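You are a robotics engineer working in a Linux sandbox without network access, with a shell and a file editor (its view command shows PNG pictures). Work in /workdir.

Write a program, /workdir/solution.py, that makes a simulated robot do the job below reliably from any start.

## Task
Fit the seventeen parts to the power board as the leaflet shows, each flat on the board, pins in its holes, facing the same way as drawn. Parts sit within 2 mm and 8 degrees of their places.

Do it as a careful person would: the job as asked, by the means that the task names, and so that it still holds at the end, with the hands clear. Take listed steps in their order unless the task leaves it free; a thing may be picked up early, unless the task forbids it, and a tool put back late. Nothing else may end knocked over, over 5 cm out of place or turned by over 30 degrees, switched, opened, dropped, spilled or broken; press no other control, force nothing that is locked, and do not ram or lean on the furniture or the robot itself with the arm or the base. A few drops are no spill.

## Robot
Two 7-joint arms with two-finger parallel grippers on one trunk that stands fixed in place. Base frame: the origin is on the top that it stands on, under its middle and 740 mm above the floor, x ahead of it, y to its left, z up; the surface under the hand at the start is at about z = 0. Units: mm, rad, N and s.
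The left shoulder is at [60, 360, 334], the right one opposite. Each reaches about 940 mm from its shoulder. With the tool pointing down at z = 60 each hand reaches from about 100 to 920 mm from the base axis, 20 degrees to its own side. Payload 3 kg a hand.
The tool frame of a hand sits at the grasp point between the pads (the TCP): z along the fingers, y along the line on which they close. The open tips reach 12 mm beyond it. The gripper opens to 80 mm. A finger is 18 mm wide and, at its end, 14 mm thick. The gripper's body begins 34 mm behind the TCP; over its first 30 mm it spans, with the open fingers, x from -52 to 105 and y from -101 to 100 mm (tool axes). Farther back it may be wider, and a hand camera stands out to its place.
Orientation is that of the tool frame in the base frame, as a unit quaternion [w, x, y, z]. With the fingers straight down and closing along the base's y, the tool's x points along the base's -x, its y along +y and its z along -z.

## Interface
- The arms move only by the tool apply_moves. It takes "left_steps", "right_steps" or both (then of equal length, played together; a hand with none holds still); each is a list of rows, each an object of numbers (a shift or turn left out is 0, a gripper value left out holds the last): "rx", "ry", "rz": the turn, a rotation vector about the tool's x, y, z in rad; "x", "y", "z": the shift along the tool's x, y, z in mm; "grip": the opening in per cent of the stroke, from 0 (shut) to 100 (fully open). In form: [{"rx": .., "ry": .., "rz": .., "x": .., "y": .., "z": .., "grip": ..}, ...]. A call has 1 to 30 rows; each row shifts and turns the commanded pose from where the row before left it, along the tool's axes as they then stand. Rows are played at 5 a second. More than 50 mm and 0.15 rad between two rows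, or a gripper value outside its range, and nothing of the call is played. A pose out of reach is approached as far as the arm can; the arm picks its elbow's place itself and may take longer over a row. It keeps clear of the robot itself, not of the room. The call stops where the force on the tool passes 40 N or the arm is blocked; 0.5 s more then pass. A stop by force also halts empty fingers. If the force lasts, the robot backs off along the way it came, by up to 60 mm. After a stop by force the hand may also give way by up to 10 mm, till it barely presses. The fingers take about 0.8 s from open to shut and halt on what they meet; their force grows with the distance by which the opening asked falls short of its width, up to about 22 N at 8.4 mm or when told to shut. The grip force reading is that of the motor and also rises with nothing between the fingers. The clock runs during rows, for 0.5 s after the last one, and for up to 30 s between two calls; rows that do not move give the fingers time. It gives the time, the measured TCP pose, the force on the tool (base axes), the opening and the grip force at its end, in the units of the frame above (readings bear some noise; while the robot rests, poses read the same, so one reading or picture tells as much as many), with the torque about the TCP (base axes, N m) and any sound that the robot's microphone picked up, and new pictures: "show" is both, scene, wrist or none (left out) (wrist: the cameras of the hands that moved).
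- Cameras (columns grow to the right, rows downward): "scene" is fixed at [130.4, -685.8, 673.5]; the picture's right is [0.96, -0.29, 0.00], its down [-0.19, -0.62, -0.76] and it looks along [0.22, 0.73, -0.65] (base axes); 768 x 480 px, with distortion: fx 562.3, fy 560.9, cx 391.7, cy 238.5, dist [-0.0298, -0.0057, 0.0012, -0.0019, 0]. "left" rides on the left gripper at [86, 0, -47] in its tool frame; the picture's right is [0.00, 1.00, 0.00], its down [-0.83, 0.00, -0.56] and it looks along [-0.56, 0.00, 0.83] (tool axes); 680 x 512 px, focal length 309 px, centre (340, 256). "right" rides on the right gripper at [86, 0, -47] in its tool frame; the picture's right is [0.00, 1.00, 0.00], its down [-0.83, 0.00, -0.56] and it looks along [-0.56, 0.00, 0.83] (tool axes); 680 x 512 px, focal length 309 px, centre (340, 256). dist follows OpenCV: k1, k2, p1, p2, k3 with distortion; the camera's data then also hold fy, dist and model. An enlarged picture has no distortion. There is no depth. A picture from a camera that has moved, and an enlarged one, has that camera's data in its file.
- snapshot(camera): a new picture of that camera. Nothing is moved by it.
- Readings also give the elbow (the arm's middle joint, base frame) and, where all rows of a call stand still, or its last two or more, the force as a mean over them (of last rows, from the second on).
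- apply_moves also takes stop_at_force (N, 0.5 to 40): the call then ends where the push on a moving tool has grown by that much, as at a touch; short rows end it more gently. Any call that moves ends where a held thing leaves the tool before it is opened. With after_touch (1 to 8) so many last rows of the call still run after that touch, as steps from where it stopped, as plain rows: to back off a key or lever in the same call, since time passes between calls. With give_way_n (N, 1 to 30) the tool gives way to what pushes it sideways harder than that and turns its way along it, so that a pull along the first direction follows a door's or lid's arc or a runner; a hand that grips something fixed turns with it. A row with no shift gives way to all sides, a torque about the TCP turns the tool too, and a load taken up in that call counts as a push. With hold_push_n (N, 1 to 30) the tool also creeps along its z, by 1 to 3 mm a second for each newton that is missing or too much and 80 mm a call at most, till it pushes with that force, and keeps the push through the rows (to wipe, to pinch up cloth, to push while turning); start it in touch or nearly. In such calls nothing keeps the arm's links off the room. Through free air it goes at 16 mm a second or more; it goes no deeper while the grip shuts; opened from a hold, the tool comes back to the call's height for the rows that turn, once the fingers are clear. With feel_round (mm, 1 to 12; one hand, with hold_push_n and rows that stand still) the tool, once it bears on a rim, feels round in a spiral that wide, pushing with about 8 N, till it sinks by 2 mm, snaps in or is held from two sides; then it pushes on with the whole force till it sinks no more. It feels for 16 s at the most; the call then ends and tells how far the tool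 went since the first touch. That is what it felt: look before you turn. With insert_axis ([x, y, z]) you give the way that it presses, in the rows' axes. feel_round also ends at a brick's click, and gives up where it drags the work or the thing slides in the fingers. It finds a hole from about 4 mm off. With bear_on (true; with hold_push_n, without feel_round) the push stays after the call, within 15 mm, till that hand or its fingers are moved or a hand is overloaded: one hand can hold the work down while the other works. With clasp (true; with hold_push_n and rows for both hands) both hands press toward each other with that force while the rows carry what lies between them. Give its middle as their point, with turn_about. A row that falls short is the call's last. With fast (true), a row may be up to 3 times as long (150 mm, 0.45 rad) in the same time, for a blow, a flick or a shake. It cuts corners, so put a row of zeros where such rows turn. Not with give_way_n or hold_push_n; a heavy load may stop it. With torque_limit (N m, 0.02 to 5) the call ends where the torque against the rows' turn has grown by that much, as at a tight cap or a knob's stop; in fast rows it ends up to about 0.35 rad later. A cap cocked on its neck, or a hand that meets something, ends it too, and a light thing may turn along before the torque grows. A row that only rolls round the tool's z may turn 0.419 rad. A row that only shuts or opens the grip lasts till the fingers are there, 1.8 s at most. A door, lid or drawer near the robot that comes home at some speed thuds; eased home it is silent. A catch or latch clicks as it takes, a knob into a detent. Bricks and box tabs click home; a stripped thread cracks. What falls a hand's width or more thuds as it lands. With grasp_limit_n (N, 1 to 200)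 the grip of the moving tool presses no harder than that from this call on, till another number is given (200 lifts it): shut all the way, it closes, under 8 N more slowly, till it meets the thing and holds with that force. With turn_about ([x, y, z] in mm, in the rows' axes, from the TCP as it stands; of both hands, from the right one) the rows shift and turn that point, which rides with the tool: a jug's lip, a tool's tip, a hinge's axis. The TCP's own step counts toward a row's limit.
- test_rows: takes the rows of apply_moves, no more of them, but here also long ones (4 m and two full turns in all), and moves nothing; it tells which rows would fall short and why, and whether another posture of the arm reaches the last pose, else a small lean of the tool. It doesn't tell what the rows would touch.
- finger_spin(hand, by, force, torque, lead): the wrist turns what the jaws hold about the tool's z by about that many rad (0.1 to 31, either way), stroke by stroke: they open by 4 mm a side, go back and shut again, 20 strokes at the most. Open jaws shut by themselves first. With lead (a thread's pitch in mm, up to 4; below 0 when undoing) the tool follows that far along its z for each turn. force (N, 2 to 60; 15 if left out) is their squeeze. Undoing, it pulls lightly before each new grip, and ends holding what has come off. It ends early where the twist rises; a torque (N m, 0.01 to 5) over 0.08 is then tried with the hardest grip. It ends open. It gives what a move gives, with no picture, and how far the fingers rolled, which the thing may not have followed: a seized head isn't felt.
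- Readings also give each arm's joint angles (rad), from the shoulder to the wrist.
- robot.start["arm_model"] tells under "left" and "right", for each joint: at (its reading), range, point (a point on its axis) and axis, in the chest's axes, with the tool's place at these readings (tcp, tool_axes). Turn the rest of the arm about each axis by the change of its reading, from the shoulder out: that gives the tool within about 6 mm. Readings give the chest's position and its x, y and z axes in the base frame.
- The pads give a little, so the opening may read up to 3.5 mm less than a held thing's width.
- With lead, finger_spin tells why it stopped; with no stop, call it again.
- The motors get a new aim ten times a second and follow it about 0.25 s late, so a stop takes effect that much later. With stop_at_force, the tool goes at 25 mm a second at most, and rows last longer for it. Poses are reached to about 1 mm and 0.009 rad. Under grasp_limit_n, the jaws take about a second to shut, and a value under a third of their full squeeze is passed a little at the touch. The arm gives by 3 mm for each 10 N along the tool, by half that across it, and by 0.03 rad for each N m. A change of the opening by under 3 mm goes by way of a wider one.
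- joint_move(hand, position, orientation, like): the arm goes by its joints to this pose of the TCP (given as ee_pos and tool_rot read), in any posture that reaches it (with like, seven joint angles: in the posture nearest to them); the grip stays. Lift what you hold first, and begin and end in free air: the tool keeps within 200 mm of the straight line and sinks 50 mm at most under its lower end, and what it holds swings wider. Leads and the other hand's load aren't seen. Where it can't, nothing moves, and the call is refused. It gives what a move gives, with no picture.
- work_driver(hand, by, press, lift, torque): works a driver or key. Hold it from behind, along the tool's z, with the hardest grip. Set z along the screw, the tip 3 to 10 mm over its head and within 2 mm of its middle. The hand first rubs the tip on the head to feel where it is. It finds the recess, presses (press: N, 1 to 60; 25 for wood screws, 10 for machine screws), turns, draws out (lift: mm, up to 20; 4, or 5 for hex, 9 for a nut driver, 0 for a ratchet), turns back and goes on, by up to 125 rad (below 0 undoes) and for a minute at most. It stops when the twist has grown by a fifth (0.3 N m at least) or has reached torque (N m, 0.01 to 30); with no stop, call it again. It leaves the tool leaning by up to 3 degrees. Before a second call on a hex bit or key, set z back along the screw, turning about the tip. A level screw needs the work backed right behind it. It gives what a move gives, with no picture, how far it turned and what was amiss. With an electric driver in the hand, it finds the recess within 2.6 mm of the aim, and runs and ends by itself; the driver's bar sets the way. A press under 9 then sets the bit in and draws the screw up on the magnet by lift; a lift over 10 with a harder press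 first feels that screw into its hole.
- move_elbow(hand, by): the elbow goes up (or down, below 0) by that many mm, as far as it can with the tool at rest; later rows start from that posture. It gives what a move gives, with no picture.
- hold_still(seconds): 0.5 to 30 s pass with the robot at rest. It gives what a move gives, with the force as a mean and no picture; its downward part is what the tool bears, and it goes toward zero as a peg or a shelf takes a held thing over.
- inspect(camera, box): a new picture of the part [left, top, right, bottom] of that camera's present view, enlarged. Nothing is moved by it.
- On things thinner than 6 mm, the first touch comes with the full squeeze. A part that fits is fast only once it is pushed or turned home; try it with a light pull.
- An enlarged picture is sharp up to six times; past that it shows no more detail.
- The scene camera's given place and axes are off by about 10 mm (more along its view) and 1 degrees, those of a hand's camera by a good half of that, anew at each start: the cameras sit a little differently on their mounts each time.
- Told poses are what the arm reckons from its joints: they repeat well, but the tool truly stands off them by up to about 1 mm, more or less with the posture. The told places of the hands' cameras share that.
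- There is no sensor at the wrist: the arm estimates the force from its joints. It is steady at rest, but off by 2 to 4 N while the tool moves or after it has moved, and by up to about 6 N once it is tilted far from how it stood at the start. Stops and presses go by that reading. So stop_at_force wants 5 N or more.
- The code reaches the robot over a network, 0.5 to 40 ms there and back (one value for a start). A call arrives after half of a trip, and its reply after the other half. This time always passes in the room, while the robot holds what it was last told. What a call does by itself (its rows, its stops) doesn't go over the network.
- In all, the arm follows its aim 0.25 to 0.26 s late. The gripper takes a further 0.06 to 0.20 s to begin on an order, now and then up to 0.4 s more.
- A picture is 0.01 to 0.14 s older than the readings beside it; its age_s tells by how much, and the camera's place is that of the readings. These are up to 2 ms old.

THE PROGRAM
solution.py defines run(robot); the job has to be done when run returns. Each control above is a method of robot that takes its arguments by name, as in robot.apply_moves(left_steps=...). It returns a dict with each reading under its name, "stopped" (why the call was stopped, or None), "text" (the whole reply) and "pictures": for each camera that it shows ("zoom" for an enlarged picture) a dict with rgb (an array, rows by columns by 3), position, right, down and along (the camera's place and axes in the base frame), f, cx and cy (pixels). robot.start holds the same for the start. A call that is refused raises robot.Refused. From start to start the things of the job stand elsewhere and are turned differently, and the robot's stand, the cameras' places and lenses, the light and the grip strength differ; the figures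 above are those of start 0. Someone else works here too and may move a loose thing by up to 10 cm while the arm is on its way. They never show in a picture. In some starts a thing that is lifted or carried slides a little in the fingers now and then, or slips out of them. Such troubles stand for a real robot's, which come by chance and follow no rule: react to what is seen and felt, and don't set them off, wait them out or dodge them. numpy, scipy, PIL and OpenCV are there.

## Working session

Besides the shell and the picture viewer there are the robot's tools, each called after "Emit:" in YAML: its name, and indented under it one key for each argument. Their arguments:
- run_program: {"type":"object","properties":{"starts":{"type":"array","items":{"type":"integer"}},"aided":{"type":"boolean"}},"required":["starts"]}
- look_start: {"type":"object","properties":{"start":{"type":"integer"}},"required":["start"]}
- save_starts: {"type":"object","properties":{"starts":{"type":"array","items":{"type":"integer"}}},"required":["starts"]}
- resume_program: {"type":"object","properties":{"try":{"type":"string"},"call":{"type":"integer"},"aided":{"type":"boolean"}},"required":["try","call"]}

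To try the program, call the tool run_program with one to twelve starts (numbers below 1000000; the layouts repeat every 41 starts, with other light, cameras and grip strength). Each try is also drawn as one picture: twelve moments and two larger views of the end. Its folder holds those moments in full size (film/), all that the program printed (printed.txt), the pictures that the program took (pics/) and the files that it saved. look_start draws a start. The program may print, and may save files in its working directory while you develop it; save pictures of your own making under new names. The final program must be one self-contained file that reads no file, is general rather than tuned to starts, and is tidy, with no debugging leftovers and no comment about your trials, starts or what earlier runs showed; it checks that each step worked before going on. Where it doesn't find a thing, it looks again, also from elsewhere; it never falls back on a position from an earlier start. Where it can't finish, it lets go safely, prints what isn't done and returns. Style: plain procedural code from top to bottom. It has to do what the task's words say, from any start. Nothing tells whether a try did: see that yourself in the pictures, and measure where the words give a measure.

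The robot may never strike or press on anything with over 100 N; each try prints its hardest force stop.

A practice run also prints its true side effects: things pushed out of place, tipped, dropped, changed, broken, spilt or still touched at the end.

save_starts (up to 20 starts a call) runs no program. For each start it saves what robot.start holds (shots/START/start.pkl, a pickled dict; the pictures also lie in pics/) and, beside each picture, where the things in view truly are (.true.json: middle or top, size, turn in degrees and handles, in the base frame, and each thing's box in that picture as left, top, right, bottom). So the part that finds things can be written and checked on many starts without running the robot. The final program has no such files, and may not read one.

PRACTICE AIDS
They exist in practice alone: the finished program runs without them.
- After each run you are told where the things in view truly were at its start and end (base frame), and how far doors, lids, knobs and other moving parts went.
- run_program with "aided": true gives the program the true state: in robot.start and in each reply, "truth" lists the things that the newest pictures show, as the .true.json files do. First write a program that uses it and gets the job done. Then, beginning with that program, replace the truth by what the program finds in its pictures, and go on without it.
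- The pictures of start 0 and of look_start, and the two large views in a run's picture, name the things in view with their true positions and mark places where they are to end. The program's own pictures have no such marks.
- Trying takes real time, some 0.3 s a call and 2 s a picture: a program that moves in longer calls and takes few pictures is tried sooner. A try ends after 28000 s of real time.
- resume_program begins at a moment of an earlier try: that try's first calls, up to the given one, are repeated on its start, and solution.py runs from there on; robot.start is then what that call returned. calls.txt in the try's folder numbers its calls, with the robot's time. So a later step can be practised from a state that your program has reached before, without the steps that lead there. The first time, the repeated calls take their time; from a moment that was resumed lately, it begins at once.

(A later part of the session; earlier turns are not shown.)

View /tmp/m.png

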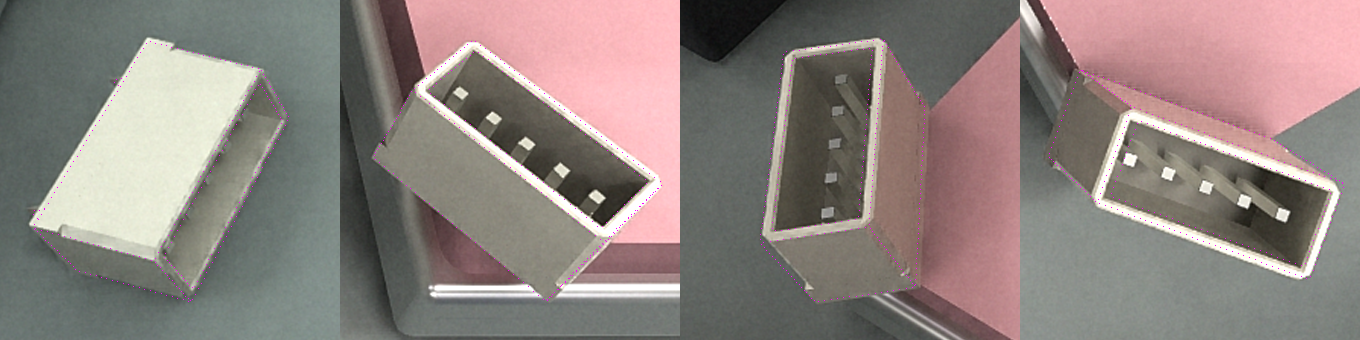

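```bash
cd /workdir && wc -l src/*.py dev/*.py && cat src/00_head.py src/10_geom.py src/20_arm.py
```

```text
   50 src/00_head.py
   89 src/10_geom.py
  256 src/20_arm.py
  155 src/30_models.py
  300 src/40_vision.py
  182 src/50_look.py
   55 dev/base.py
   15 dev/cal0.py
   29 dev/cal1.py
   66 dev/cal2.py
   36 dev/dbg.py
   52 dev/dims.py
   19 dev/dims2.py
   13 dev/exp.py
   16 dev/kin.py
   47 dev/lib.py
   21 dev/meas.py
   16 dev/mont.py
   23 dev/t1.py
   13 dev/t2.py
   26 dev/t3.py
   20 dev/t4.py
 1499 total
"""Fits the seventeen parts to the power board in the leaflet's order.

The hand cameras find the board, the foam pads, the leaflet and the parts by matching small solid models to the
pictures. A part that does not stand on its pins is first stood up on a foam pad. It is then lined up over its holes
by sight, pressed home and checked. Lengths are in mm, angles in rad, and a pose is a 4 x 4 matrix in the base frame.
"""
import itertools
from types import SimpleNamespace

import cv2
import numpy as np
from scipy.optimize import least_squares
from scipy.spatial import ConvexHull
from scipy.spatial.transform import Rotation

DEGREE = np.pi / 180
HANDS = ("left", "right")
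SIDE = {"left": 1, "right": -1}

# The leaflet's steps: the kind of part and its place on the board. A fitted part's axes are those of the board.
STEPS = [
    [("buzzer", 58, 0), ("white socket", 95, -29), ("red socket", 95, -58)],
    [("terminal block", -92, -52), ("terminal block", -54, -52), ("terminal block", -16, -52)],
    [("relay", -92, -3), ("relay", -54, -3), ("relay", -16, -3)],
    [("choke", 22, -3), ("film capacitor", 22, -48), ("film capacitor", 54, -48)],
    [("transformer", 22, 46), ("can capacitor", 97, 9), ("can capacitor", 75, 49)],
    [("heat sink", -88, 48), ("heat sink", -34, 48)],
]
PLACES = [place for step in STEPS for place in step]
PINS = {
    "buzzer": [(-5, 0), (5, 0)],
    "white socket": [(-8, 0), (8, 0)],
    "red socket": [(-4, 0), (4, 0)],
    "terminal block": [(-7.5, 0), (7.5, 0)],
    "relay": [(0, -11), (-3.75, 11), (3.75, 11)],
    "choke": [(-7.5, -5), (7.5, -5), (-7.5, 5), (7.5, 5)],
    "film capacitor": [(0, -11), (0, 11)],
    "transformer": [(-12, -9), (12, -9), (-6, 9), (6, 9)],
    "can capacitor": [(0, -5), (0, 5)],
    "heat sink": [(-12.5, 0), (12.5, 0)],
}
HOLES = np.array([(x + dx, y + dy, 0.0) for kind, x, y in PLACES for dx, dy in PINS[kind]])
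PIN_LENGTH = 4.5
BOARD_TOP = 24.0
FOAM_TOP = 18.0

# What the program knows at present: filled in by run().
cell = SimpleNamespace()


# ---------------------------------------------------------------- geometry

def frame(place=(0, 0, 0), turn=(0, 0, 0)):
    """Poses from places and rotation vectors."""
    place, turn = np.broadcast_arrays(np.asarray(place, float), np.asarray(turn, float))
    poses = np.zeros(place.shape[:-1] + (4, 4))
    poses[..., :3, :3] = Rotation.from_rotvec(turn.reshape(-1, 3).copy()).as_matrix().reshape(place.shape + (3,))
    poses[..., :3, 3] = place
    poses[..., 3, 3] = 1
    return poses


def spin(axis, angles):
    """Turns about the x (0), y (1) or z (2) axis."""
    return frame(turn=np.multiply.outer(angles, np.eye(3)[axis]))


def inverse(poses):
    return np.linalg.inv(poses)


def apply(poses, points):
    """The points, given in the axes of each pose, in the outer axes."""
    points = np.asarray(points)
    if points.ndim == 1:
        return poses[..., :3, :3] @ points + poses[..., :3, 3]
    return points @ poses[..., :3, :3].swapaxes(-1, -2) + poses[..., None, :3, 3]


def length(vectors):
    return np.linalg.norm(vectors, axis=-1)


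def unit(vectors):
    return vectors / np.maximum(length(vectors), 1e-9)[..., None]


def turn_of(pose):
    return Rotation.from_matrix(pose[..., :3, :3]).as_rotvec()


def apart(first, second):
    """The distance and the angle between poses."""
    trace = (first[..., :3, :3] * second[..., :3, :3]).sum((-1, -2))
    return length(first[..., :3, 3] - second[..., :3, 3]), np.arccos(np.clip((trace - 1) / 2, -1, 1))


def grid(*values):
    """Every combination of the given values, one in a row."""
    return np.array(list(itertools.product(*values)), float)


def box(xs, ys, zs, pose=np.eye(4), margin=0.0):
    """A box that spans the given ranges in the axes of the pose and is rounded outward by the margin."""
    spans = np.array([xs, ys, zs], float)
    return pose @ frame(spans.mean(1)), np.abs(spans[:, 1] - spans[:, 0]) / 2, margin


def stacked(boxes):
    return [np.array(column) for column in zip(*boxes)]


def point_gaps(points, boxes):
    """The distance from each point to each box."""
    poses, halves, margins = stacked(boxes)
    into = inverse(poses)[:, :3].reshape(-1, 4)
    local = (points @ into[:, :3].T + into[:, 3]).reshape(points.shape[:-1] + (-1, 3))
    return length(np.maximum(np.abs(local) - halves, 0)) - margins


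def box_gaps(poses, riders, boxes, far=30.0):
    """For each pose, the least gap between the boxes that ride with it and each of the fixed boxes."""
    own, own_halves, own_margins = stacked(riders)
    fixed, halves, margins = stacked(boxes)
    moved = poses[:, None] @ own
    rough = point_gaps(moved[..., :3, 3], boxes) - (length(own_halves) + own_margins)[:, None]
    at, rider, other = np.nonzero(rough < far)
    relative = inverse(fixed)[other] @ moved[at, rider]
    turned = relative[:, :3, :3].swapaxes(1, 2)
    plain = np.broadcast_to(np.eye(3), turned.shape)
    crossed = unit(np.cross(plain[:, :, None], turned[:, None]).reshape(-1, 9, 3) + 1e-7)
    axes = np.concatenate([plain, turned, crossed], 1)
    spans = np.abs(axes) @ halves[other, :, None] + np.abs(axes @ relative[:, :3, :3]) @ own_halves[rider, :, None]
    parted = (np.abs(axes @ relative[:, :3, 3:]) - spans).max((1, 2), initial=-np.inf)
    gaps = np.full((len(poses), len(boxes)), far)
    np.minimum.at(gaps, (at, other), parted - margins[other] - own_margins[rider])
    return gaps


# ---------------------------------------------------------------- the arms

# For each joint, its place in the axes of the link before it and the axis that it turns about.
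CHAIN = [((0, 0, 0), 2), ((0, 0, 0), 1), ((0, 0, 316), 2), ((82.5, 0, 0), 1), ((-82.5, 0, 384), 2), ((0, 0, 0), 1),
         ((-88, 0, 207.1), 2)]
JOINT_LOW = np.array([-2.862, -1.728, -2.862, 0.105, -2.862, -0.576, -3.648])
JOINT_HIGH = np.array([2.862, 1.728, 2.862, 3.037, 2.862, 3.124, 2.077])
PARKED = np.array([-0.7, -0.6, 0.0, 2.1, 0.0, 1.64, -0.7])
POSTURES = np.array([[0.0, -0.2, 0.0, 2.3, 0.0, 1.0, 0.0], [-0.85, -1.0, 1.5, 2.6, 1.2, 1.2, 0.0],
                     [0.85, -1.0, -1.5, 2.6, -1.2, 1.2, 0.0]])
# Balls round the arm: the link, the place in its axes and the radius.
ARM_BALLS = np.array([(2, 0, 0, -45, 68), (3, 0, 55, 0, 62), (3, 0, -55, 0, 62), (3, -60, 0, 60, 75),
                      (4, 0, 0, -260, 62), (4, 0, 0, -190, 65), (4, 0, 60, -120, 50), (4, 0, 85, -55, 45),
                      (4, 0, 75, 0, 58), (4, 0, 0, 0, 58), (5, -88, 0, -25, 56), (5, -88, 0, 35, 50)], float)
FINGERS_DOWN = np.diag([-1.0, 1.0, -1.0, 1.0])
CAMERA_MOUNT = frame((86, 0, -48), Rotation.from_euler("xyz", (-34.2, 0, 90), degrees=True).as_rotvec())
FULL_OPENING = 80.0
PAD_HALF_WIDTH, PAD_BACK, PAD_TIP = 9.0, -7.0, 12.0


def joint_senses(hand):
    return np.array([-SIDE[hand] if axis == 2 else 1 for _, axis in CHAIN])


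def links(hand, joints):
    """The poses of the seven links; the last one is the tool's."""
    angles = np.asarray(joints, float) * joint_senses(hand)
    pose, poses = frame((60, 360 * SIDE[hand], 334)), []
    for index, (place, axis) in enumerate(CHAIN):
        one, two = (axis + 1) % 3, (axis + 2) % 3
        step = np.zeros(angles.shape[:-1] + (4, 4))
        step[..., one, one] = step[..., two, two] = np.cos(angles[..., index])
        step[..., two, one] = np.sin(angles[..., index])
        step[..., one, two] = -step[..., two, one]
        step[..., axis, axis] = step[..., 3, 3] = 1
        step[..., :3, 3] = place
        pose = pose @ step
        poses.append(pose)
    return np.stack(poses, -3)


def joint_room(joints):
    return np.minimum(joints - JOINT_LOW, JOINT_HIGH - joints)


def solve_joints(hand, goals, joints, rounds=24):
    """Joint angles for the tool poses, found from the given ones and kept off their limits, and which are good."""
    joints = np.array(np.broadcast_to(joints, (len(goals), 7)), float)
    middle = (JOINT_LOW + JOINT_HIGH) / 2
    for left in range(rounds, 0, -1):
        poses = links(hand, joints)
        tip = poses[:, 6]
        axes = np.stack([poses[:, i, :3, axis] for i, (_, axis) in enumerate(CHAIN)], 1) * joint_senses(hand)[:, None]
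        rates = np.concatenate([np.cross(axes, tip[:, None, :3, 3] - poses[:, :, :3, 3]) / 300, axes], 2)
        error = np.hstack([(goals - tip)[:, :3, 3] / 300, turn_of(goals[:, :3, :3] @ tip[:, :3, :3].swapaxes(1, 2))])
        nearness = np.maximum(0.45 - joint_room(joints), 0)
        ease = np.sign(middle - joints) * nearness * (left > 4)
        wanted = error - np.einsum("nji,nj->ni", rates, ease)
        normal = rates.swapaxes(1, 2) @ rates + 0.002 * np.eye(6)
        change = ease + (rates @ np.linalg.solve(normal, wanted[..., None]))[..., 0]
        joints += change / np.maximum(np.abs(change).max(1, keepdims=True) / 0.5, 1)
        joints = (joints - middle + np.pi) % (2 * np.pi) - np.pi + middle
    return joints, (length(error) < 0.004) & (joint_room(joints).min(1) > 0.07)


def first_guesses(hand, goals):
    """For each tool pose, the present joint angles and those with the elbow up, swung in and swung out."""
    offset = goals[:, :2, 3] - (60, 360 * SIDE[hand])
    guesses = np.repeat(POSTURES[None], len(goals), 0)
    guesses[..., 0] -= SIDE[hand] * np.arctan2(offset[:, 1], offset[:, 0])[:, None]
    rest = inverse(links(hand, guesses)[..., 6, :, :]) @ goals[:, None]
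    guesses[..., 6] = -SIDE[hand] * np.arctan2(rest[..., 1, 0] - rest[..., 0, 1], rest[..., 0, 0] + rest[..., 1, 1])
    return np.concatenate([np.broadcast_to(joints_of(hand), (len(goals), 1, 7)), guesses], 1)


def finger_boxes(opening, width=None):
    """Boxes round both fingers in the tool's axes, over their way from the opening to the width."""
    outer, inner = opening / 2, (opening if width is None else width) / 2
    boxes = []
    for side in spin(2, [0, np.pi]):
        slant = side @ frame((0, outer + 12.8, -14.7), (36 * DEGREE, 0, 0))
        boxes += [box((-PAD_HALF_WIDTH, PAD_HALF_WIDTH), (inner, outer + 14.3), (PAD_BACK, PAD_TIP), side),
                  box((-10, 10), (-6, 6), (-12, 8), slant, 0.5),
                  box((-11, 11), (outer + 10.5, outer + 25.5), (-35, -22), side, 1.0)]
    return boxes


def hand_boxes(opening, width=None):
    """Boxes round the fingers, the gripper's body and the camera in the tool's axes."""
    stalk = frame((91.5, 0, -66.5), (0, -34 * DEGREE, 0))
    return finger_boxes(opening, width) + [
        box((-18, 18), (-103, 103), (-62, -35.5), margin=4.0), box((-30, 30), (-103, 103), (-105, -55), margin=5.0),
        box((-52, -30), (-16, 16), (-82, -44.5), margin=2.5), box((-75, 12), (-12.5, 12.5), (-12, 12), stalk, 2.5),
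        box((-25, 25), (-25, 75), (-140, -120), margin=25.0)]


def arm_gaps(hand, joints, boxes):
    """The least gap between the arm's links and the boxes, for each set of joint angles."""
    poses = links(hand, joints)[:, ARM_BALLS[:, 0].astype(int)]
    centres = (poses[..., :3, :3] @ ARM_BALLS[:, 1:4, None])[..., 0] + poses[..., :3, 3]
    return (point_gaps(centres, boxes).min(-1) - ARM_BALLS[:, 4]).min(-1)


def furniture():
    """Boxes round the table, the wall behind it, the stand between the arms and the arms' own feet."""
    boxes = [box((-400, 1200), (-1500, 1500), (-100, 0)), box((cell.wall, 1200), (-1500, 1500), (0, 2000)),
             box((-30, 30), (-30, 30), (0, 28), margin=22.0), box((-110, 73), (-27, 27), (90, 108), margin=3.0),
             box((-15, 15), (-15, 15), (0, 1500), margin=12.0)]
    for hand in HANDS:
        foot = frame((60, 360 * SIDE[hand], 0))
        boxes += [box((-80, 0), (-4, 4), (0, 40), foot, 74.0), box((-150, -20), (-95, 95), (0, 25), foot),
                  box((0, 0), (0, 0), (0, 334), foot, 66.0), box((0, 0), (0, 0), (300, 350), foot, 128.0)]
    return boxes


def obstacles(*ignored):
    """Boxes round all that is known to be there, but for the given things."""
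    things = [thing for thing in cell.fixtures + cell.parts if not any(thing is other for other in ignored)]
    return furniture() + cell.unknown + [(thing.pose @ pose, half, margin + thing.doubt)
                                         for thing in things for pose, half, margin in BOUNDS[thing.kind]]


def postures(hand, goals, boxes):
    """For each tool pose, the best joint angles that keep the arm clear, and their cost; infinite where none do."""
    guesses = first_guesses(hand, goals)
    joints, good = solve_joints(hand, np.repeat(goals, guesses.shape[1], 0), guesses.reshape(-1, 7))
    good &= arm_gaps(hand, joints, boxes) > 12
    costs = (0.5 * np.abs(joints - joints_of(hand)).max(1) + 0.6 * np.abs(joints[:, 4])
             + 25 * (np.maximum(0.35 - joint_room(joints), 0) ** 2).sum(1) + 4 * np.maximum(1.0 - joints[:, 3], 0))
    costs = np.where(good & (joints[:, 3] > 0.65), costs, np.inf).reshape(len(goals), -1)
    return joints.reshape(guesses.shape)[np.arange(len(goals)), costs.argmin(1)], costs.min(1)


# ---------------------------------------------------------------- moving

def tool(hand):
    """The tool's pose as it was last read."""
    w, x, y, z = cell.reading[hand + "_tool_rot"]
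    return frame(cell.reading[hand + "_ee_pos"], Rotation.from_quat((x, y, z, w)).as_rotvec())


def joints_of(hand):
    return np.array(cell.reading[hand + "_joint angles"], float)


def width_of(hand):
    return cell.reading[hand + "_grip_width"]


def settle(hand, goal):
    """Notes what the arm is now aiming at, and tells whether it got to the goal."""
    distance, angle = apart(tool(hand), goal)
    arrived = not cell.reading["stopped"] and distance < 4 and angle < 0.04
    cell.aim[hand] = goal if arrived else tool(hand)
    return arrived


def rows_between(start, goal, step):
    turn, shift = turn_of(inverse(start) @ goal), goal[:3, 3] - start[:3, 3]
    count = int(min(np.ceil(max(length(shift) / step, length(turn) / 0.12, 1)), 30))
    rows = []
    for index in range(count):
        axes = (start @ frame(turn=turn * index / count))[:3, :3]
        rows.append(dict(zip(("x", "y", "z", "rx", "ry", "rz"), (np.r_[shift @ axes, turn] / count).tolist())))
    return rows


def slide(hand, goal, step=35.0, **options):
    """Moves the tool in a straight line, and tells whether it got there."""
    cell.reading = cell.robot.apply_moves(**{hand + "_steps": rows_between(cell.aim[hand], goal, step)}, **options)
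    return settle(hand, goal)


def set_grip(hand, opening):
    row = {"grip": float(np.clip(100 * opening / FULL_OPENING, 0, 100))}
    cell.reading = cell.robot.apply_moves(**{hand + "_steps": [row]})
    settle(hand, cell.aim[hand])


def way_gap(hand, start, end, riders, boxes):
    """How far the hand and the arm keep off the boxes between two postures, beyond what they need."""
    share = np.linspace(0, 1, int(np.abs(end - start).max() / 0.07) + 6)
    joints = start + share[:, None] * (end - start)
    gaps = np.minimum(box_gaps(links(hand, joints)[:, 6], riders, boxes).min(1), arm_gaps(hand, joints, boxes) + 8)
    swing = np.abs(end - start).max()
    needed = np.minimum(np.minimum(gaps[0] + 15 * swing * share, gaps[-1] + 15 * swing * (1 - share)) - 2, 16)
    return (gaps - needed).min()


def find_way(hand, end):
    """Postures to pass, so that the hand and what it holds get to the end without touching anything."""
    start, load = joints_of(hand), cell.load[hand]
    boxes, riders = obstacles(load), hand_boxes(width_of(hand))
    if load is not None:
        riders += [(load.in_hand @ pose, half, 4.0) for pose, half, _ in BOUNDS[load.kind]]
    ends = np.array([start, end] * 2)
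    raised = frame([(0, 0, 70)] * 2 + [(0, 0, 200)] * 2) @ links(hand, ends)[:, 6]
    lifted, good = solve_joints(hand, raised, ends)
    headings = [np.clip(posture[0] + 0.6 * posture[2], -1.2, 0.9) for posture in (start, end)] + [0.0]
    high = [np.r_[heading, -0.45, 0, 2.15, 0, 1.45, roll] for heading in headings for roll in (start[6], end[6])]
    nodes = [start, end, *lifted[good], *high]
    routes = [(0, *via, 1) for count in range(5) for via in itertools.permutations(range(2, len(nodes)), count)]
    times = np.abs(np.array(nodes)[:, None] - nodes).max(2) + 0.5
    clear = {}
    for route in sorted(routes, key=lambda route: sum(times[leg] for leg in zip(route, route[1:]))):
        legs = list(zip(route, route[1:]))
        for leg in legs:
            if leg not in clear and all(clear.get(other, True) for other in legs):
                clear[leg] = way_gap(hand, nodes[leg[0]], nodes[leg[1]], riders, boxes) > 0
        if all(clear.get(leg) for leg in legs):
            return [nodes[index] for index in route[1:]]
    return None


def swing_to(hand, end):
    """Goes straight to a posture by the joints, in stages where the tool would stray far from a straight line."""
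    share = np.linspace(0, 1, 9)[:, None]
    joints = joints_of(hand) + share * (end - joints_of(hand))
    poses = links(hand, joints)[:, 6]
    path = poses[:, :3, 3]
    strays = length(path - path[0] - share * (path[-1] - path[0])).max() > 160
    if strays or path[:, 2].min() < min(path[0, 2], path[-1, 2]) - 35:
        return swing_to(hand, joints[4]) and swing_to(hand, end)
    x, y, z, w = Rotation.from_matrix(poses[-1, :3, :3]).as_quat().tolist()
    try:
        cell.reading = cell.robot.joint_move(hand=hand, position=path[-1].tolist(), orientation=[w, x, y, z],
                                             like=end.tolist())
    except cell.robot.Refused:
        return False
    return settle(hand, poses[-1])


def travel(hand, end):
    """Takes the arm to a posture through free air, and tells whether it got there."""
    way = find_way(hand, end)
    return way is not None and all(swing_to(hand, posture) for posture in way)


def park(hand):
    return apart(tool(hand), links(hand, PARKED)[6])[0] < 10 or travel(hand, PARKED)


def go(hand, end):
    """Takes the other arm out of the way and this one to a posture."""
    return park(HANDS[1 - HANDS.index(hand)]) and travel(hand, end)


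def draw_back(hand):
    """Lifts the hand over all that stands on the table and brings it in toward its shoulder."""
    goal = cell.aim[hand].copy()
    goal[2, 3] = max(goal[2, 3], 430)
    slide(hand, goal)
    outward = np.r_[goal[:2, 3] - (60, 360 * SIDE[hand]), 0]
    slide(hand, frame(unit(outward) * 400 - outward) @ goal)
```

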